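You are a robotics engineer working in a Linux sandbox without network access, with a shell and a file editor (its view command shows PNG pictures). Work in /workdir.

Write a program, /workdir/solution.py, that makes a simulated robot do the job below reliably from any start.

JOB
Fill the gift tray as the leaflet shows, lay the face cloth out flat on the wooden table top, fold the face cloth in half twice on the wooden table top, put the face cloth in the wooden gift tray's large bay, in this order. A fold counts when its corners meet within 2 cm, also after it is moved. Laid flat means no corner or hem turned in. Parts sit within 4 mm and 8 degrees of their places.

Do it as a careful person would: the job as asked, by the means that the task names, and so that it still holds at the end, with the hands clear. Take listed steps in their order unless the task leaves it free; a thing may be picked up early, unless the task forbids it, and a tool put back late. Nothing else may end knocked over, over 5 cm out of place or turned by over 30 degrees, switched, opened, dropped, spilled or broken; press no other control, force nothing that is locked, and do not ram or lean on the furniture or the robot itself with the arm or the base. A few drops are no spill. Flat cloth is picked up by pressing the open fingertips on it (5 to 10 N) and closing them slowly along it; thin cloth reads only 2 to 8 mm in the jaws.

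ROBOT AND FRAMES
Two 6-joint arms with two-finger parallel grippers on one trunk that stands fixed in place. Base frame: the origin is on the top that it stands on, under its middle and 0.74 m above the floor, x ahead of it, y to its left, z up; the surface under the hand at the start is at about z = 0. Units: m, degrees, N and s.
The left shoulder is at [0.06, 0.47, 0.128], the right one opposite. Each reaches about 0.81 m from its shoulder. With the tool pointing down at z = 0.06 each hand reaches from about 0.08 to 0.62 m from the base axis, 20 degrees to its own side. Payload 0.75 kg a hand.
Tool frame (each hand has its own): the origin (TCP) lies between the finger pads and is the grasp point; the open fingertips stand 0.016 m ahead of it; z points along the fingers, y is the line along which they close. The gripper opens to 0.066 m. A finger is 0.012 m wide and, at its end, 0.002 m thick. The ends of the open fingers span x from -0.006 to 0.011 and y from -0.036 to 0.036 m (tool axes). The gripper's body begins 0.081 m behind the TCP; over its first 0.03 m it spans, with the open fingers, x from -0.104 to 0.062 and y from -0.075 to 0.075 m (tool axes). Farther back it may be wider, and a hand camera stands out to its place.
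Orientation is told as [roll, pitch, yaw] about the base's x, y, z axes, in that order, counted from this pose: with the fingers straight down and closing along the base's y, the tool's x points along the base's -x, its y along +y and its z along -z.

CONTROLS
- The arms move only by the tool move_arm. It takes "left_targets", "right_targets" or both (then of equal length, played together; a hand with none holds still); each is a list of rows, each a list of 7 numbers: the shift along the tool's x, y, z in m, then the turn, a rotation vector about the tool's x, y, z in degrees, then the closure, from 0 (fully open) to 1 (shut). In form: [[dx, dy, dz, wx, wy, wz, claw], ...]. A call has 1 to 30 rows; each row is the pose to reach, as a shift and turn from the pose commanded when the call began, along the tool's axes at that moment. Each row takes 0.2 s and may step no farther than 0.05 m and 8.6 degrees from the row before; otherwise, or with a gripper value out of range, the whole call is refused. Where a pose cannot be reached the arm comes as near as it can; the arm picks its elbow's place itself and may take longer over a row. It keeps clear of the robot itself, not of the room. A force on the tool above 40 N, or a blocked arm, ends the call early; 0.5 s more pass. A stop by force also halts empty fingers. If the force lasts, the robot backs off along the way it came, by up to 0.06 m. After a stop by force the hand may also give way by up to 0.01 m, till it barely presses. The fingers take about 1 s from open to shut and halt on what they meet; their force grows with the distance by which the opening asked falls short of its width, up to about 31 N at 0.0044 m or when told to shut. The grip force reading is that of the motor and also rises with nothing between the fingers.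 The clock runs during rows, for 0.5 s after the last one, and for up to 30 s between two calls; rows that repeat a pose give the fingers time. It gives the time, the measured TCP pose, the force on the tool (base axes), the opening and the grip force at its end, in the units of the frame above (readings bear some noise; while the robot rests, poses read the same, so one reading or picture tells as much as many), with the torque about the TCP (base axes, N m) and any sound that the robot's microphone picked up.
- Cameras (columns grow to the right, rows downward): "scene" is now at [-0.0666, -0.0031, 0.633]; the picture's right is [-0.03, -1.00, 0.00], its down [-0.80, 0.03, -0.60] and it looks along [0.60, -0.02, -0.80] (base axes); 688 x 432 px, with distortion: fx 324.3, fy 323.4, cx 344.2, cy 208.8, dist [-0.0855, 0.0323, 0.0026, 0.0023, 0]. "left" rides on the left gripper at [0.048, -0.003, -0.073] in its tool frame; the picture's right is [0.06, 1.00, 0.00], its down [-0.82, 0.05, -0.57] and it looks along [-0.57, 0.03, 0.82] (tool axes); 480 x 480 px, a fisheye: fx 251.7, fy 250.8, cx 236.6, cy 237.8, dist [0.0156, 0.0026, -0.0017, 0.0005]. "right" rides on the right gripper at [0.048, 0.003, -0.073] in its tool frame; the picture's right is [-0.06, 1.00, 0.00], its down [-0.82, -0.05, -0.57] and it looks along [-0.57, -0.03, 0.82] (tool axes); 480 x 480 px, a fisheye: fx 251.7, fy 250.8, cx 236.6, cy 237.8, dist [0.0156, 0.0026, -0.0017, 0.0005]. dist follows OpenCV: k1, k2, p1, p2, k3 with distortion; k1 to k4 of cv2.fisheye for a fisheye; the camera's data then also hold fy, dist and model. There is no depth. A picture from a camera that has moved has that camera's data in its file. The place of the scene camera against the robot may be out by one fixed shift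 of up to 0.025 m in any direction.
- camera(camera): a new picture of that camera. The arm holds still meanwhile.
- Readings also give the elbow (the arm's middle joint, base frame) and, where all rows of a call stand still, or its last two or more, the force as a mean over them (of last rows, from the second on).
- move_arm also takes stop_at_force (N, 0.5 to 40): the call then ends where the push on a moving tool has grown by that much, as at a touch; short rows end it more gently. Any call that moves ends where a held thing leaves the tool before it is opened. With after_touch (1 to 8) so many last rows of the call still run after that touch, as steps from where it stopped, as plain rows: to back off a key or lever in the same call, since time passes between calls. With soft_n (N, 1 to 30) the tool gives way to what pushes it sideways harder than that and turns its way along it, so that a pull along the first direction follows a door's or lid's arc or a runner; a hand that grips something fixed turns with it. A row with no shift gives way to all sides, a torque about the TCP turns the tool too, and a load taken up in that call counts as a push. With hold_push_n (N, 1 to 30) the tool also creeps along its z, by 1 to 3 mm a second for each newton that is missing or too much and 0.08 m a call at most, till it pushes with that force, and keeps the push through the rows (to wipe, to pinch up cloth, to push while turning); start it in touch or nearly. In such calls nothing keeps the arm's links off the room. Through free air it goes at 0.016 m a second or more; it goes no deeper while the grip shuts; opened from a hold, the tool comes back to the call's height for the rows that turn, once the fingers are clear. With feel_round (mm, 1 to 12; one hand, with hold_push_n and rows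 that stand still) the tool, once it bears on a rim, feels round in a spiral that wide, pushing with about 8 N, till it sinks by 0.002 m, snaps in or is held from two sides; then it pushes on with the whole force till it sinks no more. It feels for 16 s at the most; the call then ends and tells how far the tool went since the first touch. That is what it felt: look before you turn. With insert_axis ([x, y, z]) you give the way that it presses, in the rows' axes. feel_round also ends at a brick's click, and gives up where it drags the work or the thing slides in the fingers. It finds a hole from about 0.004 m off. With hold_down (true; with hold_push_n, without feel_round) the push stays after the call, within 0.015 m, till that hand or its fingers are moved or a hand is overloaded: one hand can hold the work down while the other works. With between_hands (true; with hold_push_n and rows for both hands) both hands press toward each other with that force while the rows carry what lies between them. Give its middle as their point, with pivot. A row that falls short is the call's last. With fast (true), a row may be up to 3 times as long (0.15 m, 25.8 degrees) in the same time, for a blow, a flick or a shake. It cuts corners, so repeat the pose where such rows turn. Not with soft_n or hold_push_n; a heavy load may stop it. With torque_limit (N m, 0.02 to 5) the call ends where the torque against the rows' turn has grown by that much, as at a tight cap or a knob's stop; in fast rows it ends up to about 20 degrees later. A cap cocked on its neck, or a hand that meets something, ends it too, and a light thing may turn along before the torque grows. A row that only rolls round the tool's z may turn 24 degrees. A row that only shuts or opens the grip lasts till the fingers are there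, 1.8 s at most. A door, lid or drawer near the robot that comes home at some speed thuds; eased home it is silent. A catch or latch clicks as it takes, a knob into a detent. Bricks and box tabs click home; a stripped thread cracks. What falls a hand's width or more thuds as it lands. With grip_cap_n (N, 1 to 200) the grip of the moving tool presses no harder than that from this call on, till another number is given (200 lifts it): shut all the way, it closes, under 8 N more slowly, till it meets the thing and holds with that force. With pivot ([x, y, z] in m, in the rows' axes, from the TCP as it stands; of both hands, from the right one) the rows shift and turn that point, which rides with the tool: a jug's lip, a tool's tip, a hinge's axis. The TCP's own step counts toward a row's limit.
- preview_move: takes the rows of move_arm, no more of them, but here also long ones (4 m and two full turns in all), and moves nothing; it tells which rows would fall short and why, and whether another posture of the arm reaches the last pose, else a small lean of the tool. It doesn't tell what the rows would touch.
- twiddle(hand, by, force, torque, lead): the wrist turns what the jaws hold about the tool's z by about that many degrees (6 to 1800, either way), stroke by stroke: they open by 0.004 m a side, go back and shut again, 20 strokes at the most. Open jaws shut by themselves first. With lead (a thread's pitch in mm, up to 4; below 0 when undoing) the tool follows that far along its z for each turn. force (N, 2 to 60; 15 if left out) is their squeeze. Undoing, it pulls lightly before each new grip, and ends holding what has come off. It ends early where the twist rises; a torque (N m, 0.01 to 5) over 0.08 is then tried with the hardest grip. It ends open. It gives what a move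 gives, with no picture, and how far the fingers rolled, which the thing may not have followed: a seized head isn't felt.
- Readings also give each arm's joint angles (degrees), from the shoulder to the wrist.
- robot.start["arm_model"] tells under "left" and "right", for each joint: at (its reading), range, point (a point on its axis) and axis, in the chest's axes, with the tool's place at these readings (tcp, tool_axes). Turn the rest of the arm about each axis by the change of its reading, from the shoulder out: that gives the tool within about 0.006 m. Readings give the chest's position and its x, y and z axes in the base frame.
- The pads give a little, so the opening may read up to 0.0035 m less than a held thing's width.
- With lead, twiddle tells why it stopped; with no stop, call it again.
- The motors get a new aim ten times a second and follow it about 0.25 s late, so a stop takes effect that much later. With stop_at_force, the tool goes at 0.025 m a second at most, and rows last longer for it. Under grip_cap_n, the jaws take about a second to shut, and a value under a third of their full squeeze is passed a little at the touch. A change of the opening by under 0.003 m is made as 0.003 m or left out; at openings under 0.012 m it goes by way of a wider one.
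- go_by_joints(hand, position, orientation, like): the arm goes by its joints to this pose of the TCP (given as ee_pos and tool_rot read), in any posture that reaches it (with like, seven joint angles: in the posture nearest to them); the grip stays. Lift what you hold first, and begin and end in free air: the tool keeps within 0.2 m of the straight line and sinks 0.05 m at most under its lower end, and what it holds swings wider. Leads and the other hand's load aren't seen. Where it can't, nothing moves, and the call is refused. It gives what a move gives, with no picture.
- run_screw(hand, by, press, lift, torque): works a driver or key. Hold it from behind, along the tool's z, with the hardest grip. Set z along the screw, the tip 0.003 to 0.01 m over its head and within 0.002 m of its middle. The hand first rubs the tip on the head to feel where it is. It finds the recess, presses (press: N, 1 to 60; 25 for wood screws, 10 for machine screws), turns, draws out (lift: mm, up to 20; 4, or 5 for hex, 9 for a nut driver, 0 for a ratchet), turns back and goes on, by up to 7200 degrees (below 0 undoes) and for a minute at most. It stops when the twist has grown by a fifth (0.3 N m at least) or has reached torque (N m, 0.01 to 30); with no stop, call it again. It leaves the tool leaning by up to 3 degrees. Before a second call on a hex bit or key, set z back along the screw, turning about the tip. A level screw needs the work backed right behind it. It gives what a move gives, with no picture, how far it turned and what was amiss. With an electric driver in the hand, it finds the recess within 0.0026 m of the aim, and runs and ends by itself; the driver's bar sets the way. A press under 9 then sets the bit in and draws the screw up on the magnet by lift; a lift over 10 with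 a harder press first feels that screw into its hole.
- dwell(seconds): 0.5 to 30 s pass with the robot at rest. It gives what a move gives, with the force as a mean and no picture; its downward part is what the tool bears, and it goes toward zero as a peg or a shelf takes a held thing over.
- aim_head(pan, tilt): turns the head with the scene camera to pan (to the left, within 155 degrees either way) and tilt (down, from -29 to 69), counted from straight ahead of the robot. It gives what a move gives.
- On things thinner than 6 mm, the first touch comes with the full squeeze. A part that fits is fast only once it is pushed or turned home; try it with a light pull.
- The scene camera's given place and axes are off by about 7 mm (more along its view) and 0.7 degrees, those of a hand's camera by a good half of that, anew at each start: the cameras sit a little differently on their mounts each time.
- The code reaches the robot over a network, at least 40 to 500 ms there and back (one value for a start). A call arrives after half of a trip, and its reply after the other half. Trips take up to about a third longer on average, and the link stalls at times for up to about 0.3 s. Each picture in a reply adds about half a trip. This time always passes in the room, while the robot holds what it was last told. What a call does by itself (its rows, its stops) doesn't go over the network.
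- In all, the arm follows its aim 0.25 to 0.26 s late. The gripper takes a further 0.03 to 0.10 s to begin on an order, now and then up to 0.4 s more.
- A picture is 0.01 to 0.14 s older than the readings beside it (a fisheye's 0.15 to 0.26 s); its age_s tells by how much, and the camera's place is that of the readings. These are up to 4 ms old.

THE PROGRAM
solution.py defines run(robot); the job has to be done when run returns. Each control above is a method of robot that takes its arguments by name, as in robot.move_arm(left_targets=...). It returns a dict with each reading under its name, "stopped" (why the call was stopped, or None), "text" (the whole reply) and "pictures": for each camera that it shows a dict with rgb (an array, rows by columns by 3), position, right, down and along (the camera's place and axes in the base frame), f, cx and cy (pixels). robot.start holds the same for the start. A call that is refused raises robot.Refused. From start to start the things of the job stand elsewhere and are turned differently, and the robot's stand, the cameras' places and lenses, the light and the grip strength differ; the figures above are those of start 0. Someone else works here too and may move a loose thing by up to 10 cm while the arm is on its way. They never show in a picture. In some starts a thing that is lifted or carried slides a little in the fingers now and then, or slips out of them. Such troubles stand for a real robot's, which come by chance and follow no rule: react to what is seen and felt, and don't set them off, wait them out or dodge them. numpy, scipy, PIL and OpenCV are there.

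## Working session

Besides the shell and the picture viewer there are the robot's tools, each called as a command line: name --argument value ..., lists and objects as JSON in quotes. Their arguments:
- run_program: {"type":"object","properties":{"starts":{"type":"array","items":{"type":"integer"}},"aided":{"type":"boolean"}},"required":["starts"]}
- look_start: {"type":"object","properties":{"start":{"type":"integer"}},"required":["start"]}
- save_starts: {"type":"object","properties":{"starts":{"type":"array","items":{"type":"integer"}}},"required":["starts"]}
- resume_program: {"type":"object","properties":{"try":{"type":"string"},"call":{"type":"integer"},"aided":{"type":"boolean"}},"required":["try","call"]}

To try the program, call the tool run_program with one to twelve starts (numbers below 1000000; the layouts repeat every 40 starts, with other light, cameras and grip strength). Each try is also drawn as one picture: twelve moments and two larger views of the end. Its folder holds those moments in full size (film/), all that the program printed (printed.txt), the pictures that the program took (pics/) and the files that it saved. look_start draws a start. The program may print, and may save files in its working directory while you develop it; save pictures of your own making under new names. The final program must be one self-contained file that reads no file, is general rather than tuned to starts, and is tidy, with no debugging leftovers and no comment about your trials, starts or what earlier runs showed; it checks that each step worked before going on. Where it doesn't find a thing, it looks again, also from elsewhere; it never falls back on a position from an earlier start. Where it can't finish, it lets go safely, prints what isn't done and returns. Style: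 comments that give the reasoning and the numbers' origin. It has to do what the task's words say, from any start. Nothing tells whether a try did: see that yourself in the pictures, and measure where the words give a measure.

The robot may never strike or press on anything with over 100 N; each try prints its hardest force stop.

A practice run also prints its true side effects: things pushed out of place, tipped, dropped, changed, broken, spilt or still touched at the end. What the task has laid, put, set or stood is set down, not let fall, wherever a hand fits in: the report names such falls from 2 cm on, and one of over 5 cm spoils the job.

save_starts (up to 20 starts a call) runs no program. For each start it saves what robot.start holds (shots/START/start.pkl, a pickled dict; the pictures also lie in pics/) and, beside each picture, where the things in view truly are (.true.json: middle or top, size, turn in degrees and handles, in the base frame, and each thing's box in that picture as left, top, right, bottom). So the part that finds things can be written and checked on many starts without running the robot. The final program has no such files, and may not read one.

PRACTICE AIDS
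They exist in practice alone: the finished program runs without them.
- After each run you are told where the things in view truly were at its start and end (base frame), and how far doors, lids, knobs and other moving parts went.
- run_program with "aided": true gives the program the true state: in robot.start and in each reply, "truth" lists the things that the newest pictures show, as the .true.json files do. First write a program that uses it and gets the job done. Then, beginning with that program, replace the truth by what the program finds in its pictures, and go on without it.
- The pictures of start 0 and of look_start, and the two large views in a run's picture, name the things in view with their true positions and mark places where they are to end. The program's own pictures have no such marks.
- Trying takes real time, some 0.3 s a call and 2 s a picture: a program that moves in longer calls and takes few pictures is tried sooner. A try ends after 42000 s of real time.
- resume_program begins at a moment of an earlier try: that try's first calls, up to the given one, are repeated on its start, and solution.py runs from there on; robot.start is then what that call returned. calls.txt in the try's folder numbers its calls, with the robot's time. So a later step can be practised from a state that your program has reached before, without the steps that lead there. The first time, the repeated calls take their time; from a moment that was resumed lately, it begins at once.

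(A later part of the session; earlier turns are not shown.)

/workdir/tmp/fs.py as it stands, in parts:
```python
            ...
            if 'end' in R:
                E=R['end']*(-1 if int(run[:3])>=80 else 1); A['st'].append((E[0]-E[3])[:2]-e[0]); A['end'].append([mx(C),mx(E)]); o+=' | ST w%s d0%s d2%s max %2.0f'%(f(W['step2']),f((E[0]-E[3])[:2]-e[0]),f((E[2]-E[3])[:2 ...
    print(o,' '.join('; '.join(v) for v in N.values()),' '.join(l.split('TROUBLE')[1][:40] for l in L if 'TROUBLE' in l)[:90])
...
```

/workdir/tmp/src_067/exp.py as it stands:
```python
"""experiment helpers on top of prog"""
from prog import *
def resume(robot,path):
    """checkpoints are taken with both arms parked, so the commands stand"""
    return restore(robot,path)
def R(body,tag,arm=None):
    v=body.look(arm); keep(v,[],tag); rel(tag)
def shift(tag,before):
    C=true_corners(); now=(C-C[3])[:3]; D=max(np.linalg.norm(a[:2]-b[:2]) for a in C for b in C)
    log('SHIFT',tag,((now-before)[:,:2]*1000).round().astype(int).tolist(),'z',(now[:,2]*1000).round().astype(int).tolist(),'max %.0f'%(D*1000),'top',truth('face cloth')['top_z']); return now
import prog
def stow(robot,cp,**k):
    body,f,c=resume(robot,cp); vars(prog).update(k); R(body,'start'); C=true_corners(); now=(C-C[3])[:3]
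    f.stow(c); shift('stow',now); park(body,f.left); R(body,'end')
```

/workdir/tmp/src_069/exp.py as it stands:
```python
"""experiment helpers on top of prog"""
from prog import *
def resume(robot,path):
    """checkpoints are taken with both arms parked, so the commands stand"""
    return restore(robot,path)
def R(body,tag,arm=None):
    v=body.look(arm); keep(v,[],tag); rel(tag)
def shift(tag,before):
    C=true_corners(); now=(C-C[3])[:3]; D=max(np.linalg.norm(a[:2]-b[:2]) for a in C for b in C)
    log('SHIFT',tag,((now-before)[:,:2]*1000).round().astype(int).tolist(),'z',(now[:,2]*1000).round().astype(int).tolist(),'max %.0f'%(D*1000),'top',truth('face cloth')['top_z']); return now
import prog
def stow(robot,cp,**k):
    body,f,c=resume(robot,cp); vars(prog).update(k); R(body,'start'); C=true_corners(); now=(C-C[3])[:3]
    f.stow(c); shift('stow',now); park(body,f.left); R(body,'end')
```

```bash
cd /workdir; cat src/f_parts.py
```

```text
from e_cal import *
# ----------------------------------------------------------------------------
# Filling the tray, in the leaflet's order: the dish into the oblong pocket, the
# soap onto the dish, the tin into the round pocket, all with their tops up.
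# ----------------------------------------------------------------------------
LEAN = 15           # the hand leans back from the leaflet, which stands right behind the parts
GRIP_DEPTH = 0.012  # fingertips below a part's top: they stay clear of the rim that it goes into
GRIP_FORCE = 14     # some twenty times a part's weight, and gentle on the soap
CARRY_HEIGHT = 0.055    # of a part's foot: just over the tray's walls and the other parts
TURN_HEIGHT = 0.125     # of the TCP: it clears a part that has fallen onto others, or carries one any way up
PAST_MIDDLE = 0.007     # a fallen part is held by its middle; fingertips that stop short would squeeze the tin out
OFF_MIDDLE = 0.018      # so far along a part it may be gripped, where a neighbour leaves no room at its middle
FREE_SPOTS = vec([0.26, 0.03], [0.26, -0.02], [0.34, 0.08])     # on the bare table, where a part can be turned
HAND_BODY = Model([Solid(rectangle(-0.104, 0.062, -0.075, 0.075), -0.111, -0.081, BLACK)], 0.01)    # tool frame


class Part:
    def __init__(self, name, model, size, areas, spot, seat, rim):
        self.name, self.model, self.skin, self.size = name, model, SKINS[model], vec(*size)
        self.width, _, self.height = size
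        self.areas = areas                          # of its colour patch, m2
        self.spot, self.seat, self.rim = spot, seat, rim    # its place in the tray; heights of floor and rim there
        self.round = model is TIN
        self.pose = self.last_touched = None        # None while not known


class Filler:
    def __init__(self, body, tray):
        self.body, self.arm, self.tray = body, body.left, tray
        self.dish, self.soap, self.tin = self.parts = [
            Part('soap dish', DISH, (0.0555, 0.085, 0.032), (0.001, 0.014), OBLONG_POCKET, FLOOR, INSERT_TOP),
            Part('soap', SOAP, (0.043, 0.071, 0.026), (0.0004, 0.008), OBLONG_POCKET, FLOOR + SLATS, FLOOR + 0.032),
            Part('tin', TIN, (0.046, 0.046, 0.034), (0.0003, 0.003), ROUND_POCKET, FLOOR, INSERT_TOP)]
        self.farthest = tray[0, 3] + 0.1    # x of the farthest thing seen: the leaflet stands right behind that
        self.wall = np.inf                  # y of the table's left edge

    # ---- seeing ----

    def others(self, part=None):
        return [(TRAY, self.tray)] + [(p.model, p.pose) for p in self.parts if p is not part and p.pose is not None]

    def move_tray(self, T):
        for part in [p for p in self.parts if self.in_place(p)]:
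            part.pose = T @ np.linalg.inv(self.tray) @ part.pose
        self.tray = T

    def track_tray(self, view, carried=()):
        """Brings the tray's pose up to date, as this very camera sees it."""
        extra = list(carried) + view.fingers
        rest = self.others()[1:] + extra
        T, share, count = fit_pose(view, TRAY, self.tray, rest, 0.003, 0.4, 1, (6, 4, 2, 2))
        log('   tray %.2f %d' % (share, count), mmdeg(offset(T, self.tray)))  #dbg
        if share < 0.4 or count < 40:
            self.seek_tray(view, extra) or self.seek_tray(self.body.look())
            return False
        self.move_tray(T)
        return True

    def seek_tray(self, view, extra=()):
        """Finds the tray where it was or, if someone has moved it, anywhere in the picture."""
        def on_table(T, rest):
            return fit_pose(view, TRAY, levelled(T), rest, (0.005, 0.005, 0.0005), 0.1, 1, (6, 4, 2, 2))

        T, share, _ = on_table(self.tray, self.others()[1:] + list(extra))
        log('   seek tray %.2f' % share, mmdeg(offset(T, self.tray)))  #dbg
        if share < 0.4:
            T = find_tray(view, extra)
            if T is None:
                return False
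            T = on_table(T, list(extra))[0]
            log('NOTE tray moved', mmdeg(offset(T, self.tray)))  #dbg
        self.move_tray(T)
        return True

    def place_of(self, part, near):
        """The part's pose in its place, turned as little as may be from the pose `near`."""
        base = self.tray @ pose(at(part.spot, part.seat))
        if part is self.soap and self.in_place(self.dish):
            seen = np.linalg.inv(self.tray) @ self.dish.pose
            base = self.tray @ flat_pose(seen[:2, 3], part.seat, yaw_of(seen))
        spin = yaw_of(np.linalg.inv(base) @ near)
        return base @ pose(np.zeros(3), turn(UP * (spin if part.round else 180 * round(spin / 180))))

    def in_place(self, part):
        """Seated, with a margin to the 4 mm and 8 degrees that are allowed."""
        if part.pose is None:
            return False
        d = offset(part.pose, self.place_of(part, part.pose))
        return np.linalg.norm(d[:2]) < 0.0032 and abs(d[2]) < 0.0025 and np.linalg.norm(d[3:]) < 5

    def find(self, view, part):
        T, share = search(view, part.model, part.areas, [0] if part.round else range(0, 180, 15),
                          self.others(part) + view.fingers, z=0.006, tilt=6, rise=0.008, where=self.is_near)
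        log('find', part.name, '%.2f' % share, None if T is None else mm(T[:3, 3]))  #dbg
        if share < 0.45 or not -0.015 < T[2, 3] < 0.065:
            return None
        self.farthest = max(self.farthest, T[0, 3])
        return T

    def is_near(self, xy):
        """Whether that is on the table before the arm; what seems to lie beyond is a picture on the leaflet."""
        return xy[0] > 0.13 and xy[1] < self.wall and np.linalg.norm(xy - self.arm.shoulder[:2]) < 0.58

    def survey(self):
        """Looks with the head for the tray and for the upright parts that are not yet in it.  Gives that view."""
        park(self.body, self.arm)
        view = self.body.look()
        self.seek_tray(view)
        for table in blobs(view, view.mask(is_wood), 0, 0.3, 9)[:1]:
            self.wall = table[np.abs(table[:, 0] - self.tray[0, 3]) < 0.15, 1].max()
        log('wall %.3f' % self.wall)  #dbg
        for part in [p for p in self.parts if not self.in_place(p)]:
            part.pose = None
            part.pose = self.find(view, part)
        return view

    def locate(self, part):
        """Finds a lost part in any attitude.  The hand looks from three sides at each patch of its
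        colours that the head shows, beginning near where it was touched last, and at that spot too."""
        head = self.survey()
        part.pose, level = None, 0.045      # its middle is from 0.013 (on the table) to 0.075 (on the soap) high
        last = self.tray[:2, 3] if part.last_touched is None else part.last_touched
        own = cv2.resize(part.skin.evidence(head, self.others())[..., :-1].max(-1), head.rgb.shape[1::-1])
        spots = [patch.mean(0) for patch in blobs(head, (own > 0.2).astype(np.uint8), level, 0.0002, 0.014)]
        log('locate', part.name, mm(last), [mm(xy) for xy in filter(self.is_near, spots)])  #dbg
        for xy in sorted(filter(self.is_near, spots), key=lambda xy: np.linalg.norm(xy - last))[:4] + [last]:
            views, scenes = [head], [self.others()]
            for yaw in heading(xy - self.arm.shoulder[:2]) + vec(-110, 0, 110):
                # The hand's body stands out by up to 0.13 m: that keeps it off the trunk and the wall.
                station = np.clip(xy - 0.06 * toward(yaw), (0.19, -1), (self.farthest, self.wall - 0.14))
                if self.arm.reaches(pose(at(station, TURN_HEIGHT), down(yaw))):
                    self.travel(pose(at(station, TURN_HEIGHT), down(yaw)), TURN_HEIGHT, opening=FULL_OPENING)
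                    views.append(self.body.look(self.arm))
                    scenes.append(self.others() + views[-1].fingers)
            T, agreement = part.skin.locate(views, scenes, at(xy, level))
            note_located(self, part, views, T, agreement)  #dbg
            if agreement > 0.35 and len(views) > 2 and apply(T, part.skin.middle)[2] > 0.008:
                part.pose = T
                return
        raise Trouble('the %s was not found' % part.name)

    def follow(self, view, part, guess, reach):
        """Fits the part near where it should be.  None if it isn't there."""
        rest = self.others(part) + view.fingers
        spin = 0.01 if part.round else 4
        best = fit_pose(view, part.model, guess, rest, 0.004, 4, spin)
        if best[1] < 0.6:
            spins = [0] if part.round else [0, -12, 12]
            start = match(view, part.model, [guess @ pose(np.zeros(3), turn(UP * a)) for a in spins], rest, reach)[0]
            best = max(best, fit_pose(view, part.model, start, rest, 0.008, 8, 2 * spin, (14, 10, 6, 4, 2, 2)),
                       key=lambda result: result[1])
        log('   see', part.name, '%.2f %d' % best[1:], mmdeg(offset(best[0], guess)), 'tilt %.1f' % tilt_of(best[0])); keep(view, [(part.model, best[0])] + rest, part.name, (0, 1))  #dbg
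        return best[0] if best[1] > 0.45 and best[2] > 20 else None

    # ---- picking ----

    def clearance(self, tool, opening, part):
        """Least gap between the hand and what is around: things, the table, the wall and the leaflet."""
        points = apply(tool, np.vstack([finger_model(opening, -0.025, 0.016).points, HAND_BODY.points]))
        gaps = [s.gaps(apply(np.linalg.inv(T), points)) for model, T in self.others(part) for s in model.solids]
        x, y, z = points.T
        return np.min(gaps + [z, self.wall - y, max(self.farthest, tool[0, 3]) + 0.09 - x])

    def choose_grip(self, part, opening):
        """The tool's pose in the part's frame: across its width, where the fingers have room."""
        outward = heading(part.pose[:3, 3] - self.arm.shoulder)
        grips = []
        spins, shifts = (range(0, 360, 15), [0]) if part.round else ((90, 270), (0, OFF_MIDDLE, -OFF_MIDDLE))
        for spin, shift, lean in itertools.product(spins, shifts, (LEAN, 25, 5)):
            grip = tips_at((0, shift), part.height - GRIP_DEPTH, down(spin, lean, spin))
            tool = part.pose @ grip
            if all(self.arm.reaches(pose(UP * z) @ tool) for z in (0, 0.08)):
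                awkward = (abs(wrap(heading(-tool[:2, 0]) - outward / 2)) + 4 * abs(lean - LEAN) + 100 * (shift != 0)
                           + 0.2 * np.linalg.norm(offset(tool, self.arm.aim)[3:]))
                grips.append((min(self.clearance(tool, opening, part), 0.006) - 0.00004 * awkward, grip))
        if not grips:
            raise Trouble('the %s is out of reach' % part.name)
        return max(grips, key=lambda g: g[0])[1]

    def travel(self, T, height, **options):
        """Up to `height` (of the TCP), across, and down to T."""
        here = self.arm.aim
        return self.body.go(self.arm, pose(UP * max(0, height - here[2, 3])) @ here,
                            pose(UP * max(0, height - T[2, 3])) @ T, T, **options)

    def pick(self, part):
        """Takes the part.  Gives its pose in the tool frame, or None if it wasn't there to be taken."""
        body, arm = self.body, self.arm
        opening = min(part.width + 0.012, FULL_OPENING)
        # Look from 6 cm above, then with the fingertips just over its top, till it lies between them.
        rise = 0.065
        for _ in range(6):
            if rise > 0.05:
                grip = self.choose_grip(part, opening)
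                self.travel(pose(UP * rise) @ part.pose @ grip, 0.10, opening=opening)
            else:
                body.go(arm, pose(rise * part.pose[:3, 2]) @ part.pose @ grip)
                body.settle([arm])
            view = body.look(arm)
            before, part.pose = part.pose, self.follow(view, part, part.pose, 30)
            if part.pose is None:
                part.pose, rise = self.find(view, part), 0.065
                if part.pose is None:
                    return None
                continue
            d = offset(part.pose @ grip, before @ grip)
            if rise < 0.05 and np.linalg.norm(d[:3]) < 0.003 and np.linalg.norm(d[3:]) < 5:
                break
            if np.linalg.norm(d[:3]) < 0.02:
                grip, rise = self.choose_grip(part, opening) if rise > 0.05 else grip, GRIP_DEPTH + 0.012
        else:
            return None
        return self.grasp(part, part.pose @ grip, part.width)

    def grasp(self, part, tool, width):
        """Comes down round the part and shuts the jaws.  Gives its pose in the tool frame, or None."""
        body, arm = self.body, self.arm
        for force in (8, 10):       # the joints' friction can pass for a touch, but hardly twice
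            stopped = body.go(arm, tool, step=0.005, stop_at_force=force)
            if not stopped or np.linalg.norm(offset(arm.pose, tool)[:3]) < 0.004:
                body.grip([arm], 0, grip_cap_n=GRIP_FORCE)
                break
        if not self.holds(width):
            self.let_go(width)
            return None
        held, part.pose = np.linalg.inv(arm.pose) @ part.pose, None
        held[1, 3] -= apply(held, part.skin.middle)[1]      # the jaws have centred it
        return held

    def holds(self, width):
        return abs(self.arm.width - width + 0.001) < 0.004      # the pads give, so it reads a little less

    def let_go(self, width):
        self.body.grip([self.arm], max(width + 0.011, self.arm.width))
        self.body.go(self.arm, pose(UP * 0.05) @ self.arm.pose, step=0.012)

    # ---- placing ----

    def see_held(self, part, held):
        """The held part and the tray in one picture, so that the camera's own errors drop out."""
        if not self.holds(part.width):
            return None
        view = self.body.look(self.arm)
        T = self.follow(view, part, view.tool @ held, 40)
        if T is not None:
            held = np.linalg.inv(view.tool) @ T
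        self.tray_seen = self.track_tray(view, [(part.model, view.tool @ held)])
        return held

    def lower(self, seat):
        """Down to the touch.  The joints' friction scatters the hand by more than the clearance,
        so a part that the rim holds up is stirred about under a light push till it slips in."""
        body, arm = self.body, self.arm
        body.go(arm, seat, step=0.0025, stop_at_force=5, touching=True)
        for angle in (0, 90):
            if arm.pose[2, 3] > seat[2, 3] + 0.0045:
                aside = 0.0035 * at(toward(yaw_of(self.tray) + 90 + angle), 0)
                body.go(arm, *[pose(k * aside + 0.001 * UP) @ seat for k in (1, -1, 0)], step=0.002, touching=True)

    def put(self, part, held):
        """Sets the held part into its place and lets go.  Gives its pose then, or None if it got lost."""
        body, arm = self.body, self.arm
        # It is turned so that the hand ends up facing ahead, as near as the part's symmetry allows.
        ahead = pose(np.zeros(3), down(0, LEAN)) @ held
        bias = np.zeros(3)

        def tool_at(z):
            return pose(bias + UP * (z - part.seat)) @ self.place_of(part, ahead) @ np.linalg.inv(held)

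        z = over = CARRY_HEIGHT + 0.01 * (part is not self.dish)
        hover = part.rim + 0.003
        self.travel(tool_at(over), tool_at(over)[2, 3], step=0.025)
        for _ in range(16):
            held = self.see_held(part, held)
            if held is None:
                return None
            d = offset(arm.pose @ held, self.place_of(part, arm.pose @ held))
            log('put', part.name, mmdeg(d), mm(bias))  #dbg
            if z < hover:
                highest = apply(arm.pose @ held, part.model.solids[0].low)[:, 2].max() - self.tray[2, 3]
                if np.linalg.norm(d[:2]) < 0.005 and highest < part.rim - 0.002:
                    break
                # Caught on the rim, it tips toward the side where there is room.
                tipped = at((arm.pose @ held)[:2, 2] - self.tray[:2, 2], 0)
                bias = np.clip(bias + np.clip(tipped / 0.04, -1, 1) * 0.001, -0.003, 0.003)
            if z == hover and self.tray_seen and np.linalg.norm((d[:3] - bias)[:2]) < 0.0015 and np.linalg.norm(d[3:]) < 2:
                z = part.seat - 0.002       # aimed a little low, to make sure of the touch
                self.lower(tool_at(z))
            else:
                z = hover if self.tray_seen else over
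                body.go(arm, tool_at(z), step=0.012)
                body.settle([arm], 0.001, 5)
        else:
            body.go(arm, pose(-UP * 0.06) @ arm.aim, step=0.004, stop_at_force=5, touching=True)
        part.pose = arm.pose @ held
        self.let_go(part.width)
        view = body.look(arm)
        self.track_tray(view)
        return self.follow(view, part, part.pose, 30)

    # ---- setting a fallen part upright ----

    def ways_to_turn(self, part):
        """Grips on the part, each with its best way down.  Gives a cost, counted in turns that are left to
        do, the tool's pose, the width in the jaws, and the tool's lean and the part's height at the end."""
        for spin in range(0, 360, 15) if part.round else (0, 180):
            x, y, z, middle = (part.pose @ pose(UP * part.height / 2, turn(UP * spin)))[:3].T
            # Which way may be up, how tall the part stands then, and how many turns that is from upright.
            stands = list(zip((z, y, -y, -z, x, -x), part.size[[2, 1, 1, 2, 0, 0]], (0, 1, 1, 2, 2, 2)))
            jaws = [(way, width) for way, width in ((x, part.width), (z, part.height), (-z, part.height)) if abs(way[2]) < 0.72]
            shifts = [0 * y] + [OFF_MIDDLE * y, -OFF_MIDDLE * y] * (not part.round)
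            shifts += [0.013 * UP] * int(not part.round or abs(z[2]) > 0.9)     # a shallow grip, above the tray's wall
            for (closing, width), shift, lean in itertools.product(jaws, shifts, (0, -20, 20, -40, 50)):
                fingers = turn(-lean * closing) @ unit(closing * closing[2] - UP)
                R = np.column_stack([np.cross(closing, fingers), closing, fingers])
                ends = [(left, heading(-up @ R[:, ::-2]), tall) for up, tall, left in stands if abs(up @ closing) < 0.5]
                # Beyond these leans the hand's body would meet the table.
                left, end_lean, tall = min(end for end in ends if -42 < end[1] < 52)
                yield (left + 1.5 * shift.any() + abs(closing[2]) + 0.003 * (abs(lean) + abs(end_lean)),
                       pose(middle + shift + PAST_MIDDLE * fingers, R) @ pose(-FINGERTIP), width, end_lean, tall)

    def plan_turn(self, part):
        """The tool's pose and the jaws' width for the grip, and its pose for setting the part down on
        a free spot, that bring it nearest to upright."""
        def cost(tool, width):      # a millimetre too little room weighs as much as another turn
            if not all(self.arm.reaches(pose(UP * z) @ tool) for z in (0, TURN_HEIGHT - tool[2, 3])):
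                return np.inf
            room = min(self.clearance(tool, min(width + play, FULL_OPENING), part) for play in (0.016, 0.004))
            return 1000 * max(0.003 - room, 0) + 40 * max(0.012 - room, 0) + 0.001 * abs(self.arm.joints(tool)[5])

        def free_radius(xy):        # a leaning hand needs 0.17 m
            return min(0.17, *[np.linalg.norm(apply(T, model.points)[:, :2] - xy, axis=1).min() for model, T in self.others(part)])

        _, tool, width, lean, tall = min(self.ways_to_turn(part), key=lambda way: way[0] + cost(*way[1:3]))
        if np.isinf(cost(tool, width)):
            raise Trouble('the %s is out of reach' % part.name)
        # Leaning along the arm would straighten the wrist, so the part's width is laid along the arm.
        xy = max(FREE_SPOTS, key=free_radius)
        yaws = heading(xy - self.arm.shoulder[:2]) + vec(90, -90, 90 * (width == part.width))
        middle = apply(np.linalg.inv(tool) @ part.pose, UP * part.height / 2)
        ends = [pose(at(xy, tall / 2), down(yaw, lean, yaw)) @ pose(-middle) for yaw in yaws]
        log('plan turn', part.name, 'cost %.2f+%.2f' % (_, cost(tool, width)), 'tilt %.0f' % tilt_of(part.pose), 'tool tilt %.0f' % (180 - tilt_of(tool)), 'w', width, 'end lean %.0f' % lean, xy)  #dbg
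        return tool, width, min(ends, key=lambda end: cost(end, width))

    def turn_up(self, part):
        """Takes a part that leans or has fallen over, turns it by up to a right angle and sets it down."""
        body, arm = self.body, self.arm

        def go_over(T, rise, **options):      # on the way between two leans the fingers point down
            high = [pose(at(P[:2, 3], TURN_HEIGHT), P[:3, :3]) for P in (arm.aim, T)]
            plumb = [pose(P[:3, 3], down(heading(P[:2, 1]) - 90)) for P in high]
            if body.go(arm, high[0], *plumb, high[1], pose(UP * rise) @ T, step=0.025, **options):
                raise Trouble('the %s could not be turned' % part.name)
            body.settle([arm], 0.0015, 4)

        tool, width, end = self.plan_turn(part)
        top = apply(part.pose, part.model.points)[:, 2].max()
        go_over(tool, top + 0.02 - tips_of(tool)[2], opening=width + 0.016)
        if self.grasp(part, tool, width) is not None:
            note_part(self, part, 'grasped')  #dbg
            go_over(end, 0.012)
            for force in (6, 7):
                if tips_of(arm.pose)[2] > tips_of(end)[2] + 0.003:
                    body.go(arm, pose(-UP * 0.002) @ end, step=0.003, stop_at_force=force, touching=True)
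            note_part(self, part, 'down')  #dbg
            self.let_go(width + 0.005)
        part.pose = None
        go_over(pose(at(tips_of(arm.pose), TURN_HEIGHT), down(heading(arm.aim[:2, 1]) - 90)), 0)

    # ---- the whole ----

    def inspect(self):
        """A look from the hand into the tray, to see whether its parts are still in place."""
        x, y = self.tray[:2, 3]
        self.travel(pose((x - 0.02, y, 0.19), down(0)), 0.19)
        view = self.body.look(self.arm)
        if not any(self.track_tray(view) for _ in range(2)):
            raise Trouble('the gift tray was not found')
        for part in (self.tin, self.soap, self.dish):
            if self.in_place(part) and not (part is self.dish and self.in_place(self.soap)):    # the soap hides the dish
                seen = self.follow(view, part, part.pose, 10)
                log('INSPECT', part.name, None if seen is None else mmdeg(offset(seen, self.place_of(part, seen))))  #dbg
                # From up here it is seen to some 2 mm and 3 degrees only.
                if seen is None or np.linalg.norm(offset(seen, part.pose) / np.repeat((0.004, 7), 3)) > 1:
                    part.pose = seen

    def handle(self, part):
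        """Brings a part whose pose is known one step on: upright, or else into its place."""
        placed = None
        try:
            if tilt_of(part.pose) > 20:
                self.turn_up(part)
            else:
                held = self.pick(part)
                placed = None if held is None else self.put(part, held)
                log('RESULT', part.name, None if placed is None else mmdeg(offset(placed, self.place_of(part, placed))))  #dbg
        finally:
            part.pose, part.last_touched = placed, tips_of(self.arm.pose)[:2]

    def advance(self):
        """Takes the next step that the first missing part needs.  True once none is missing."""
        for part in [p for p in self.parts if not self.in_place(p)][:1]:
            if part.pose is None:
                self.locate(part)
            self.handle(part)
            if all(map(self.in_place, self.parts)):
                self.inspect()
        return all(map(self.in_place, self.parts))

    def fill(self):
        if not self.body.persist(self.advance, 16):     # without any trouble it takes three steps
            raise Trouble('not in its place: the ' + ', the '.join(p.name for p in self.parts if not self.in_place(p)))
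```

```bash
cd /workdir; sed -i 's/(-1 if int(run\[:3\])>=80 else 1)/(-1 if int(run[:3]) in (80,81) else 1)/' tmp/fs.py; python3 tmp/fs.py 080 081; grep -v '^ *[0-9]* *[0-9.]*    [lr] ' runs/081_start28/log.txt | sed -n '/CHECKPOINT filled/,$p' | cut -c1-220 | head -70
```

```text
080/1    F1 w(  6,  7) L( -1, 10) R(  1,  9) | F2 w( 12) c0(  5,-13) c1(  2,  4) c2( -3,  9) max 23 | ST w( 22) d0(  7,  4) d2(  5, -2) max 19 regrip None [13.7] 
080/10   F1 w(  5,  5) L( -1, 11) R( -4, 12) | F2 w(  9) c0(  2, -0) c1(  0, 11) c2( -4, 11) max 13 | ST w( 22) d0(  9,  3) d2(  5, -0) max 13 regrip None [13.0] 
080/13   F1 w(  5,  5) L(  0,  9) R(  4, 13) | F2 w( 12) c0( -1,-10) c1(  1,  4) c2( -4,  8) max 18 | ST w( 18) d0(  4,  5) d2( 11,  5) max 18 regrip None [13.7]  the face cloth is not where it was  the face cloth is not where it was  the face cloth is
080/15   F1 w(  5,  5) L(  0,  6) R(  5, 11) | F2 w(  7) c0(  2, -0) c1(  1,  8) c2( -4,  6) max  8 | ST w( 17) d0(  4,  1) d2( 10,  4) max 13 regrip slip [9.2] 
080/16   F1 w(  5,  5) L( -1, 10) R( -2, 11) | F2 w(  8) c0(  9,  3) c1(  2, 16) c2( -4, 10) max 16 | ST w( 21) d0(  3, -1) d2(  6,  2) max 14  
080/18   F1 w(  5,  6) L( -2,  8) R(  0, 12) | F2 w(  8) c0( -2, -2) c1( -4,  6) c2( -5,  9) max 11 | ST w( 20) d0(  4,  5) d2(  9,  8) max 17  
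080/19   F1 w(  5,  4) L( -2,  9) R( -0, 10) | F2 w( 13) c0(  2, -6) c1( -2, 11) c2( -4,  9) max 17 | ST w( 21) d0(  7, -2) d2(  7,  0) max 18 regrip slip [16.0 14.8] regrip None [14.0] 
080/20   F1 w(  5,  5) L(  1, 15) R(-12, 21) | F2 w(  8) c0( 11, 12) c1(  2, 20) c2( -2, 14) max 20 | ST w( 19) d0( 10, -4) d2(  7,  4) max 22 regrip None [13.6] 
080/21   F1 w(  5,  5) L( -1,  6) R(  0, 11) | F2 w( 12) c0( -1,-12) c1( -1,  2) c2( -3,  6) max 18 | ST w( 19) d0(  4, -0) d2( 13,  7) max 26 regrip None [13.9] 
080/22   F1 w(  5,  5) L( -1,  9) R( -2, 10) | F2 w(  9) c0(  0,  3) c1( -2, 15) c2( -4,  9) max 15 | ST w( 20) d0( -2, -1) d2(  5,  5) max 14 regrip slip [15.6 14.7] 
080/4    F1 w(  5,  6) L( -3,  3) R( -2,  8) | F2 w( 11) c0(-10,-16) c1(  1, 12) c2( -5,  4) max 30 | ST w( 20) d0(  2,  8) d2(  6,  6) max 20  
080/8    F1 w(  5,  5) L( -1,  5) R( -3, 12) | F2 w( 13) c0(  3,-10) c1(  2,  4) c2( -4,  4) max 16 | ST w( 21) d0( 10,  4) d2(  5,  8) max 22 regrip None [14.5]  the face cloth is not where it was
081/25   F1 w(  5,  4) L( -2,  8) R(  2,  9) | F2 w(  8) c0(  2,-36) c1( -6,  3) c2( -6,  8) max 45 | ST w( 21) d0(  5, 30) d2( 12,  2) max 16 sweep; sweep; sweep 
081/27   F1 w(  5,  5) L( -3, 13) R( -4, 12) | F2 w(  7) c0( -3,  5) c1(-10, 15) c2( -5, 13) max 18 | ST w( 15) d0(  8,  2) d2(  6,  3) max 18 regrip slip [25.5] 
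081/28   F1 w(  5,  4) L( -8, -2) R(-12, 15) regrip slip [8.2 7.5] regrip None [11.9]  the right hand cannot reach [0.24 0.09 
081/29   F1 w(  5,  6) L( -5,  2) R(  4,  5) | F2 w( 11) c0(-16,-12) c1(-11,  8) c2( -8,  2) max 21 | ST w( 20) d0( 10,  4) d2( 10,  8) max 20  
081/30   F1 w(  6,  6) L( -1,  9) R(  1, 12) | F2 w(  8) c0( -5,  1) c1( -9, 13) c2( -4,  9) max 16 | ST w( 22) d0( 27, 33) d2( 26, 31) max 48  
081/31   F1 w(  5,  5) L( -4,  6) R(  1,  9) | F2 w(  7) c0(-11, -0) c1(-10, 12) c2( -6,  7) max 16 | ST w( 22) d0( 21, 35) d2( 22, 36) max 49   the face cloth was not held
081/32   F1 w(  5,  4) L( -6, -5) R(-12,  5) regrip slip [8.4 8.7] regrip None [19.0]  the right hand cannot reach [0.24 0.09 
081/33   F1 w(  5,  5) L( -4,  8) R( -1,  9) | F2 w( 12) c0( -7, 14) c1(-14, 18) c2( -6,  8) max 23 | ST w( 21) d0(  1, -7) d2(  7,  1) max 17 regrip None [15.2] 
081/34   F1 w(  5,  6) L( -2,  6) R( -1, 10) | F2 w(  9) c0(-12, -4) c1(-11,  8) c2( -6,  6) max 14 | ST w( 21) d0( 18,  9) d2( 16,  5) max 19  
081/36   F1 w(  5,  4) L( -3,  7) R(  2, 12) | F2 w(  9) c0( -9,  1) c1( -9, 10) c2( -6,  7) max 13 | ST w( 20) d0(  8, 10) d2( 12, 15) max 24 regrip slip [16.6 14.2] 
081/37   F1 w(  5,  5) L( -3,  4) R(  1,  8) | F2 w(  8) c0( -8, -3) c1( -8,  9) c2( -6,  4) max 12 | ST w( 20) d0( 10, 26) d2( 13, 27) max 35  
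081/38   F1 w(  5,  4) L( -5,  8) R( -5, 15) | F2 w(  9) c0( -8,  1) c1(-18,  7) c2( -7,  8) max 19 | ST w( 22) d0(  7,  9) d2( 10, 14) max 22 regrip slip [8.3 10.1] 
f1L ( -2,  7)+-(  2,  4) f1R ( -2, 11)+-(  5,  3) e2 ( -3, -4)+-(  7, 10) c1 ( -5, 10)+-(  6,  5) st (  8,  8)+-(  6, 12) end ( 18, 22)+-(  7, 10)
132 165.5 CHECKPOINT filled
136 170.0   see over area 0.0530 c3[6.2 -4.0] | true [[411, -379, 8], [569, -484, 24], [345, -298, 8], [321, -159, 3]] 0.62
136 170.0 flatten 1 0 0.0530 []
139 174.7   see right area 0.0119 c3[5.8 -2.0] | true [[411, -379, 8], [569, -484, 24], [345, -298, 8], [321, -159, 3]] 0.62
139 174.7   agree 2.2
139 174.7 corner right [326.8 -161.0] from guess [-0.4 2.0] 88 0.7
144 181.0 landed right [1.8 2.5 4.6] [-0.7, -2.2, 12.3]
145 184.5 pinched right w 0.0048 [353.2 -187.2 4.7] 13.1
153 197.7   see over area 0.0576 c3[6.0 -3.4] c0[5.6 -4.2] | true [[178, -209, 3], [454, -267, 24], [246, -63, 9], [231, 70, 3]] 0.67
153 197.7 flatten 2 1 0.0576 [284.8]
156 203.3   see left area 0.0123 c3[4.5 -5.1] | true [[178, -209, 3], [454, -267, 24], [246, -63, 9], [231, 70, 3]] 0.67
156 203.3   agree 2.4
156 203.3 corner left [235.5 64.9] from guess [-1.4 -1.7] 93 0.8
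157 203.3   see right area 0.0103 c0[4.9 -1.8] | true [[178, -209, 3], [454, -267, 24], [246, -63, 9], [231, 70, 3]] 0.67
157 203.3   agree 2.2
157 203.3 corner right [182.9 -210.8] from guess [-0.7 2.3] 77 0.9
163 210.8 landed left [2.1 -5.7 6.1] [-0.9, 0.7, 11.1]
163 210.8 landed right [0.5 2.1 4.3] [0.7, 0.5, 9.8]
164 214.8 pinched left w 0.0058 [251.2 40.0 6.3] 10.1
164 214.8 pinched right w 0.0048 [201.9 -195.1 4.3] 10.8
177 237.9   see over area 0.0857 c1[2.7 -1.8] c2[0.5 -2.7] c3[4.2 1.8] c0[3.3 -7.5] | true [[143, -200, 3], [440, -212, 3], [446, 89, 3], [147, 89, 3]] 1.0
177 237.9 flatten 4 4 0.0857 [298.4 296.5 295.3 300.1]
178 237.9   see over area 0.0857 c1[2.5 -1.7] c2[0.3 -1.9] c3[4.1 1.4] c0[3.6 -7.8] | true [[143, -200, 3], [440, -212, 3], [446, 89, 3], [147, 89, 3]] 1.0
178 237.9   rectangle [290.8 293.1 295.0 291.6] stray [5.6 4.1 8.0 7.9] [161.1 93.9] 89
178 237.9 REL step0 [[-4, -289, 0], [293, -301, 0], [299, 0, 0]] [147.0 89.0 3.0] max 420 top 0.009 1.0
178 237.9 CHECKPOINT step0
181 243.7   see left area 0.0108 c2[2.8 -2.2] | true [[143, -200, 3], [440, -212, 3], [446, 89, 3], [147, 89, 3]] 1.0
181 243.7   agree 2.5
181 243.7 corner left [448.8 86.8] from guess [-3.8 -0.1] 92 0.7
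182 243.7   see right area 0.0100 c1[3.0 0.3] | true [[143, -200, 3], [440, -212, 3], [446, 89, 3], [147, 89, 3]] 1.0
182 243.7   agree 2.3
182 243.7 corner right [443.0 -211.7] from guess [-3.9 -3.6] 84 0.8
189 252.0 landed left [1.2 0.1 4.5] [-0.2, -1.2, 9.4]
189 252.0 landed right [2.4 1.2 4.6] [-0.3, -0.4, 11.6]
190 256.4   STOP stopped in row 4 (right hand): the held thing left the tool; the commanded pose is now the measured one
190 256.4 NOTE regrip slip [8.2 7.5]
191 258.5 pinched left w 0.0048 [435.8 65.1 4.0] 14.1
191 258.5 pinched right w 0.0044 [432.5 -189.3 4.7] 13.3
196 264.3   see left area 0.0065 c3[4.1 -2.2] | true [[156, -206, 3], [260, -192, 93], [260, 96, 79], [164, 93, 3]] 0.56
196 264.3 corner left [168.1 90.8] from guess [3.3 -2.9] 88 0.8
197 264.3   see right area 0.0098 c0[3.3 -1.6] c1[9.9 -5.4] | true [[156, -206, 3], [260, -192, 93], [260, 96, 79], [164, 93, 3]] 0.56
197 264.3 corner right [159.3 -207.6] from guess [0.2 -2.7] 80 1.2
201 269.4 fold1 w 0.0048 end err [-0.1 -0.1 0.6]
201 269.4 fold1 w 0.0041 end err [0.8 -1.2 -1.1]
207 279.2   see over area 0.0418 c0[5.0 -2.7] c1[142.1 -10.3] c3[146.2 6.5] c2[7.0 -1.1] | true [[160, -208, 3], [167, -194, 21], [161, 98, 19], [164, 91, 3]] 0.51
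207 279.2   rectangle [297.5 143.4 292.3 139.7] stray [1.5 2.7 2.5 6.0] [170.0 92.7] 89
207 279.2 REL step1 [[-4, -299, 0], [3, -285, 18], [-3, 7, 16]] [164.0 91.0 3.0] max 306 top 0.024 0.51
207 279.2 CHECKPOINT step1
210 283.7   see right area 0.0146 c0[5.6 -2.7] c1[144.7 -6.7] | true [[160, -208, 3], [167, -194, 21], [161, 98, 19], [164, 91, 3]] 0.51
210 283.7   agree 2.4
210 283.7   end [2.3 8.8]
215 289.9 landed right [1.5 2.5 5.3] [-1.7, -1.8, 12.7]
216 293.4 NOTE regrip None [11.9]
217 294.5 pinched right w 0.0112 [239.7 -169.9 5.7] 16.2
221 299.2   see right area 0.0172 c3[150.4 28.1] c2[3.6 0.7] | true [[156, -86, 97], [162, -83, 108], [160, 89, 19], [164, 83, 3]] 0.32
221 299.2   end [-6.1 3.4]
223 302.3 fold2 held [-3.4 -48.9] end err [-1.2 0.7 -0.5]
224 304.2 TROUBLE the right hand cannot reach [0.24 0.09 0.08]
229 311.5   see over area 0.0221 c3[150.6 -140.7] c3[150.6 9.4] c1[0.8 -2.6] c0[11.5 -143.7] | true [[156, 78, 24], [163, 96, 14], [158, 89, 9], [164, 83, 3]] 0.27
229 311.5   rectangle [157.9 142.0 147.4 147.8] stray [3.8 4.3 1.1 1.6] [165.3 90.8] 91
229 311.5 REL step1 [[-8, -5, 21], [-1, 13, 11], [-6, 6, 6]] [164.0 83.0 3.0] max 19 top 0.04 0.27
229 311.5 CHECKPOINT step1
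230 311.5   see over area 0.0229 c3[154.5 -141.6] c3[154.8 9.8] c1[0.8 -1.8] c0[11.3 -144.7] | true [[156, 78, 24], [163, 96, 14], [158, 89, 9], [164, 83, 3]] 0.27
230 311.5 flatten 4 0 0.0229 []
231 311.5   see over area 0.0229 c3[154.7 -141.6] c3[154.6 10.1] c1[0.8 -1.9] c0[11.3 -144.4] | true [[156, 78, 24], [163, 96, 14], [158, 89, 9], [164, 83, 3]] 0.27
231 311.5 flatten 4 0 0.0229 []
232 311.5   see over area 0.0229 c3[154.6 -141.5] c3[154.8 9.7] c1[0.6 -1.9] c0[11.5 -144.6] | true [[156, 78, 24], [163, 96, 14], [158, 89, 9], [164, 83, 3]] 0.27
232 311.5 flatten 4 0 0.0229 []
233 311.5   see over area 0.0229 c3[154.5 -141.5] c3[154.9 9.8] c1[0.7 -1.7] c0[11.0 -144.8] | true [[156, 78, 24], [163, 96, 14], [158, 89, 9], [164, 83, 3]] 0.27
233 311.5 flatten 4 0 0.0229 []
```

```bash
cd /workdir; cat src/e_cal.py src/c_things.py
```

```text
from d_arm import *
# ----------------------------------------------------------------------------
# Calibration.  Fingers and cameras lie millimetres and degrees from where they
# are read, but the pockets leave little more than 1 mm a side.  The tray, whose
# shape is known, serves as the target for all three cameras.
# ----------------------------------------------------------------------------
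HEAD = dict(pan=8, tilt=55)     # shows the tray and the whole free table at once
REST = {'left': pose((0.31, 0.60, 0.24), down(0)), 'right': pose((0.33, -0.52, 0.26), down(0))}


def park(body, *arms):
    """Takes the hands up and aside, out of the head camera's way."""
    goals = {}
    for arm in [arm for arm in arms if arm.aim is not REST[arm.side]]:
        up = arm.aim.copy()
        up[2, 3] = max(up[2, 3], 0.14)
        goals[arm] = [(up if arm.reaches(up) else None, None), (REST[arm.side], None)]
    if goals:
        body.move(goals)
    for arm in goals:
        body.rejoin(arm, REST[arm.side])


def find_tray(view, rest=()):
    """The tray's pose by the view's camera pose; that may be well off, so the tray may come out tilted."""
    T, share = search(view, TRAY, (0.004, 0.03), range(0, 360, 10), list(rest), tilt=4, rise=0.015)
    return T if share > 0.4 else None


def levelled(T):
    return flat_pose(T[:2, 3], 0, yaw_of(T))


def find_mount(arm, view):
    """Where the camera sits on its hand, from where it sees the fingertips."""
    def mount(x):
        return pose(x) @ arm.told_mount

    x, [(share, _)] = fit([view], lambda x: [(view.tool @ mount(x), view.fingers)], [0.005] * 3, (30, 20, 12, 6, 3, 2))
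    log('mount', arm.side, mm(x), '%.2f' % share); keep(view, view.fingers, 'mount')  #dbg
    if share > 0.6:
        arm.mount = mount(x)
    view.T = view.tool @ arm.mount
    return share > 0.6


def solve_errors(body, tray, head, shots):
    """Fits the tray's pose, the head camera's and the arms' errors to the head's view and the hands' shots.

    Gives the tray's pose, or None if the pictures don't agree, as when it was moved between them.
    """
    mounts = {arm: arm.mount for arm in body.arms}
    views = [head] + [view for _, view in shots]
    # Tray: shift, turn.  Head: shift, turn.  Each arm: joint zeros, a shift, the camera's turn
    # about the fingertips and its remaining shift.
    spread = np.r_[0.03, 0.03, 2, [0.015] * 3, [0.7] * 3,
                   np.tile([1, 0.5, 0.5, 2.5, 2, 2] + [0.003] * 3 + [0.4] * 3 + [0.0004] * 3, 2)]

    def arrange(x):
        placed = (TRAY, nudged(tray, np.r_[x[:2], 0, 0, 0, x[2]]))
        for arm, e in zip(body.arms, x[9:].reshape(2, -1)):
            arm.zero_errors, arm.shift = e[:6], e[6:9]
            arm.mount = nudged(pose(FINGERTIP), np.r_[e[12:], e[9:12]]) @ pose(-FINGERTIP) @ mounts[arm]
        tools = [arm.true(view.read) for arm, view in shots]
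        return [(nudged(head.told, x[3:9]), [placed])] + [
            (tool @ arm.mount, [placed] + [(model, tool) for model, _ in view.fingers])
            for tool, (arm, view) in zip(tools, shots)]

    # First bring the pink insert to where each picture shows it (to 3 pixels), then fit the edges.
    seen = [view.project(apply(match(view, TRAY, [tray], [], 45)[0], TRAY.pivot)) for view in views]

    def coarse(z):
        gaps = [view.project(apply(scene[0][1], TRAY.pivot), camera) - pixel
                for view, (camera, scene), pixel in zip(views, arrange(z * spread), seen)]
        return np.r_[np.ravel(gaps) / 3, z]

    start = least_squares(coarse, np.zeros(len(spread)), loss='soft_l1', max_nfev=15).x * spread
    x, met = fit(views, arrange, spread, (10, 6, 4, 2, 2), start)
    for i, (view, (_, scene)) in enumerate(zip(views, arrange(x))): keep(view, scene, 'cal%d' % i)  #dbg
    agreed = min(share for share, _ in met) > 0.45
    body.scene_pose, [(_, tray)] = arrange(x * agreed)[0]
    for arm in body.arms:
        arm.aim = arm.pose
        log('cal', arm.side, arm.zero_errors.round(1), mm(arm.shift), mmdeg(offset(arm.mount, arm.told_mount)))  #dbg
    log('met', ' '.join('%.2f/%d' % m for m in met), 'tray', mm(tray[:2, 3]), '%.1f' % yaw_of(tray), 'head', mmdeg(x[3:9]))  #dbg
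    return tray if agreed else None


def calibrate(body):
    """Finds the true poses of hands and cameras.  Gives the tray's pose."""
    left, right = body.arms
    park(body, left, right)
    for pan in (HEAD['pan'], HEAD['pan'], 35, -25):
        body.robot.aim_head(pan=pan, tilt=HEAD['tilt'])
        body.scene_pose = None
        tray = find_tray(body.look())
        if tray is None:
            continue
        tray = levelled(tray)
        x, y = apply(tray, TRAY.pivot / 2)[:2]
        # Views from several sides tell the joints' errors apart; the last ones are from where the cloth is folded.
        stations = {left: [((x - 0.02, y, 0.20), down(0)), ((x, y + 0.06, 0.17), down(-70)),
                           ((x - 0.03, y - 0.03, 0.15), down(0, 15)), ((x, y - 0.12, 0.17), down(60)),
                           ((0.26, 0.10, 0.16), down(70))],
                    right: [((0.36, -0.08, 0.24), down(95, 15, 95)), ((0.27, 0.04, 0.19), down(85, 10, 85)),
                            ((0.18, -0.04, 0.25), down(70, 10, 70))]}
        shots, mounted = [], set()
        for arm in body.arms:
            for T in [pose(p, R) for p, R in stations[arm] if arm.reaches(pose(p, R))]:
                body.go(arm, T, opening=FULL_OPENING)
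                shots.append((arm, body.look(arm)))
                if arm not in mounted and find_mount(*shots[-1]):
                    mounted.add(arm)
            park(body, arm)
        body.robot.aim_head(**HEAD)
        tray = solve_errors(body, tray, body.look(), shots) if len(mounted) == 2 else None
        if tray is not None:
            return tray
    raise Trouble('the gift tray was not found')
from b_fit import *
# ----------------------------------------------------------------------------
# The things of the job.  Sizes and colours (under balanced light) are those of
# the articles themselves, measured in close pictures.
# ----------------------------------------------------------------------------
PALE_WOOD, FELT_PINK = (205, 168, 112), (160, 88, 104)
BROWN, SOAP_PINK, PAPER = (128, 80, 50), (215, 135, 158), (210, 202, 195)
GREEN, SILVER, BLACK = (82, 122, 66), (175, 170, 165), (36, 33, 30)
MIRROR = (0, 0, 0)              # the tin's side shows its surroundings: no colour can be expected


def is_pink(red, blue, light):
    return (red > 0.33) & (blue > -0.08) & (blue < red - 0.1) & (light > 60)


def is_rose(red, blue, light):      # the soap, also where a sheen makes it pale
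    return (red > 0.2) & (blue > -0.12) & (blue < red - 0.05) & (light > 80)


def is_band(red, blue, light):      # the soap's paper band with its red print
    return is_rose(red, blue, light) | (red < 0.2) & (blue > -0.27) & (blue < red + 0.06) & (light > 80)


def is_brown(red, blue, light):     # redder than the table, or as pale with sheen but less yellow
    return (red > np.clip(0.02 - 0.85 * blue, 0.22, 0.37)) & (blue < -0.2) & (light > 40) & (light < 170)


def is_wood(red, blue, light):
    return (red > 0.1) & (red < 0.4) & (blue < -0.22) & (light > 75)


def is_green(red, blue, light):
    return (red < -0.1) & (blue < -0.12) & (light > 50)


def is_olive(red, blue, light):     # the green label, also when only the table's glow lights it
    return (red < 0.07) & (blue < -0.22) & (light > 35)


def is_grey(red, blue, light):
    return (red > -0.07) & (red < 0.13) & (blue > -0.2) & (blue < red + 0.08) & (light > 85)


def is_purple(red, blue, light):
    return (blue > 0.18) & (red > 0.03) & (blue > red + 0.04) & (light > 35)


# Tray frame: origin on the table under its middle, x along it toward the insert,
# y from the round pocket toward the oblong one.
FLOOR, INSERT_TOP, WALL_TOP = 0.006, 0.016, 0.036
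OBLONG_POCKET, ROUND_POCKET, LARGE_BAY = (0.100, 0.0363), (0.100, -0.056), (-0.047, 0.0)
BAY_SIZE = 0.194, 0.198
TRAY = Model([
    Solid(centred(0.300, 0.210), 0, WALL_TOP, PALE_WOOD,
          holes=[Solid(centred(0.288, 0.198), FLOOR, WALL_TOP, PALE_WOOD)]),
    Solid(rectangle(0.050, 0.056, -0.099, 0.099), FLOOR, 0.020, PALE_WOOD),
    Solid(rectangle(0.056, 0.144, -0.099, 0.099), FLOOR, INSERT_TOP, FELT_PINK,
          holes=[Solid(centred(0.058, 0.088, *OBLONG_POCKET), FLOOR, INSERT_TOP, FELT_PINK),
                 Solid(circle(0.024, *ROUND_POCKET), FLOOR, INSERT_TOP, FELT_PINK)]),
], spacing=0.004, own=is_pink, pivot=(0.100, 0, INSERT_TOP), radius=0.125)

# Part frames: origin under the middle, z out of the printed (or open) top, x across the width.
SLATS = 0.025                   # height of the dish's slats, on which the soap lies
DISH = Model([Solid(centred(0.0555, 0.085), 0.0047, 0.032, BROWN,
                    holes=[Solid(centred(0.046, 0.074), SLATS, 0.032, BROWN)])],
             own=is_brown, pivot=(0, 0, 0.028), radius=0.062)
SOAP = Model([Solid(centred(0.0426, 0.0705), 0, 0.0256, SOAP_PINK),
              Solid(centred(0.043, 0.0287), 0, 0.0258, PAPER)], own=is_rose, pivot=(0, 0, 0.022), radius=0.054)
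TIN = Model([Solid(circle(0.0225), 0, 0.0336, MIRROR), Solid(circle(0.0235), 0.0336, 0.0338, SILVER),
             Solid(circle(0.0201), 0.0338, 0.034, GREEN)], own=is_green, pivot=(0, 0, 0.034), radius=0.036)
SKINS = {DISH: Skin(DISH.solids[0], [is_brown]),
         SOAP: Skin(SOAP.solids[0], [is_rose, is_band], lambda x, y, z: np.abs(y) < 0.0143),
         TIN: Skin(TIN.solids[0], [is_grey, is_olive], lambda x, y, z: (z > 0.0165) & (np.hypot(x, y) < 0.02), True)}


def finger_model(width, z0, z1):
    """Both fingers between two depths in the tool frame.  They are wedges that meet at the tips."""
    def section(z, side):
        back = (0.016 - z) / 0.041
        ys = side * (width / 2 + vec(0.004 * back, 0.0017 + 0.0173 * back))
        return rectangle(-0.0019 - 0.0146 * back, 0.008 + 0.0083 * back, ys.min(), ys.max())

    return Model([Solid(section(z0, side), z0, z1, BLACK, top=section(z1, side)) for side in (1, -1)], 0.002)


def search(view, model, areas, yaws, rest, z=0.0, tilt=0.3, rise=0.001, where=lambda xy: True):
    """Tries the model on each patch of its colour.  Gives the best pose and its share of edges met."""
    best = (None, 0.0, 0)
    patches = blobs(view, view.mask(model.own), z + model.pivot[2], *areas)
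    for middle in list(filter(where, [vec(*cv2.minAreaRect(outline)[0]) for outline in patches]))[:6]:
        poses = [flat_pose(middle, z + model.pivot[2], yaw) @ pose(-model.pivot) for yaw in yaws]
        size = model.radius * view.focal[0] / np.linalg.norm(at(middle, z) - view.T[:3, 3])
        for T in match(view, model, poses, rest, 0.6 * size)[:2]:
            result = fit_pose(view, model, T, rest, (0.01, 0.01, rise), tilt, 8,
                              [r for r in (16, 10, 6) if r < size / 4] + [4, 3, 2])
            if result[1] * min(result[2], 40) > best[1] * min(best[2], 40):
                best = result
    return best[:2]
```

```bash
cd /workdir; cat tmp/w2.py; ls runs | sed 's/_start.*//' | uniq -c | tail -25 | tr '\n' ' '; cat tmp/main_q.py src/exp.py tmp/l.sh tmp/main_cloth.py; df -h /workdir | tail -1
```

```text
import sys,re,glob,numpy as np,ast
rows=[]
for run in sys.argv[1:]:
  for d in sorted(glob.glob('/workdir/runs/%s*/log.txt'%run)):
    L=open(d).read().split('\n')
    for i,l in enumerate(L):
        if 'fold2 held' in l:
            w=float(re.search(r' w (\S+)',L[i-1])[1])*1000; p=[x for x in L[:i] if 'pinched' in x][-1]; la=[x for x in L[:i] if 'landed' in x][-1]
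            r=[x for x in L[i:] if 'REL step2' in x][0]; r1=[x for x in L[:i] if 'REL step1' in x][-1]
            C=np.array(ast.literal_eval(re.search(r'(\[\[.*?\]\])',r)[1])); C1=np.array(ast.literal_eval(re.search(r'(\[\[.*?\]\])',r1)[1]))
            rows.append((w,d.split('/')[-2][:3]+'/'+d.split('start')[1].split('/')[0],p.split(' w ')[1].split()[0],C[:,1].tolist(),'c0-c2 %d'%(C[0,1]-C[2,1]),C[:,0].tolist(),'z',C[:2,2].tolist(),r.split('top')[1].split()[0],re.search(r'\[.*?\]',la)[0]))
for r in sorted(rows): print('%.1f'%r[0],*r[1:])
      1 061       1 062       1 063      10 064      12 065      12 066      12 067       6 068       8 069      12 070       1 071       1 072       1 073       1 074       1 075       1 076       1 077       1 078       1 079      12 080      12 081       1 082       1 083       1 084       1 085 def run(robot):
    import importlib, exp
    L=open('/workdir/tmp/queue.txt').read().strip().split('\n'); open('/workdir/tmp/queue.txt','w').write('\n'.join(L[1:])+'\n')
    log('EXP',L[0])
    try: eval(L[0],vars(exp),{'robot':robot})
    except (Trouble,robot.Refused) as t: log('GAVE UP',t)
import prog
from prog import *
def stow(robot,cp,trace=False,**g):
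    body,f,corners=restore(robot,cp+'/cp_step2.pkl'); prog.__dict__.update(g)
    for a in body.arms: a.unsure=False
    carry=f.carry
    def traced(paths,step=0.025,touching=False):
        for P in ([[T] for T in paths[f.left]] if trace and step<0.02 else [paths[f.left]]):
            carry({f.left:P},step,touching); body.look(); C=true_corners(); T=f.left.pose; t=tips_of(T)-frame_off(f.filler); M=turn(UP*heading(T[:2,1]))
            log('TR tips',mm(t),'c0..3',((C-t)@M*1000).round().astype(int).tolist())
    f.carry=traced
    body.look(); C0=true_corners(); f.stow(corners); body.look(); rel('end'); C=true_corners(); sg=np.sign(f.left.pose[0,1])
    log('TR shift',(((C-C[3])*sg-(C0-C0[3]))[:3,:2]*1000).round().astype(int).tolist(),'middle',mm(np.array(truth('face cloth')['centre'])[:2]+frame_off(f.filler)[:2]-f.bay()[0]))
for d in $(ls -d /workdir/runs/* | tail -$1); do grep -h "EXP s\|TR\|REL end\|GAVE\|pinched" $d/log.txt | cut -c11-; done
def run(robot):
    body=Body(Spy(robot)); tray=calibrate(body); checkpoint('cal',body,tray)
    f=Folder(body,Filler(body,tray))
    try:
        f.fold_and_stow(); f.overview(5); rel('end')
    except (Trouble,robot.Refused) as t:
        log('GAVE UP',t); body.look()
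/dev/vda        252G   11G   71G  13% /
```

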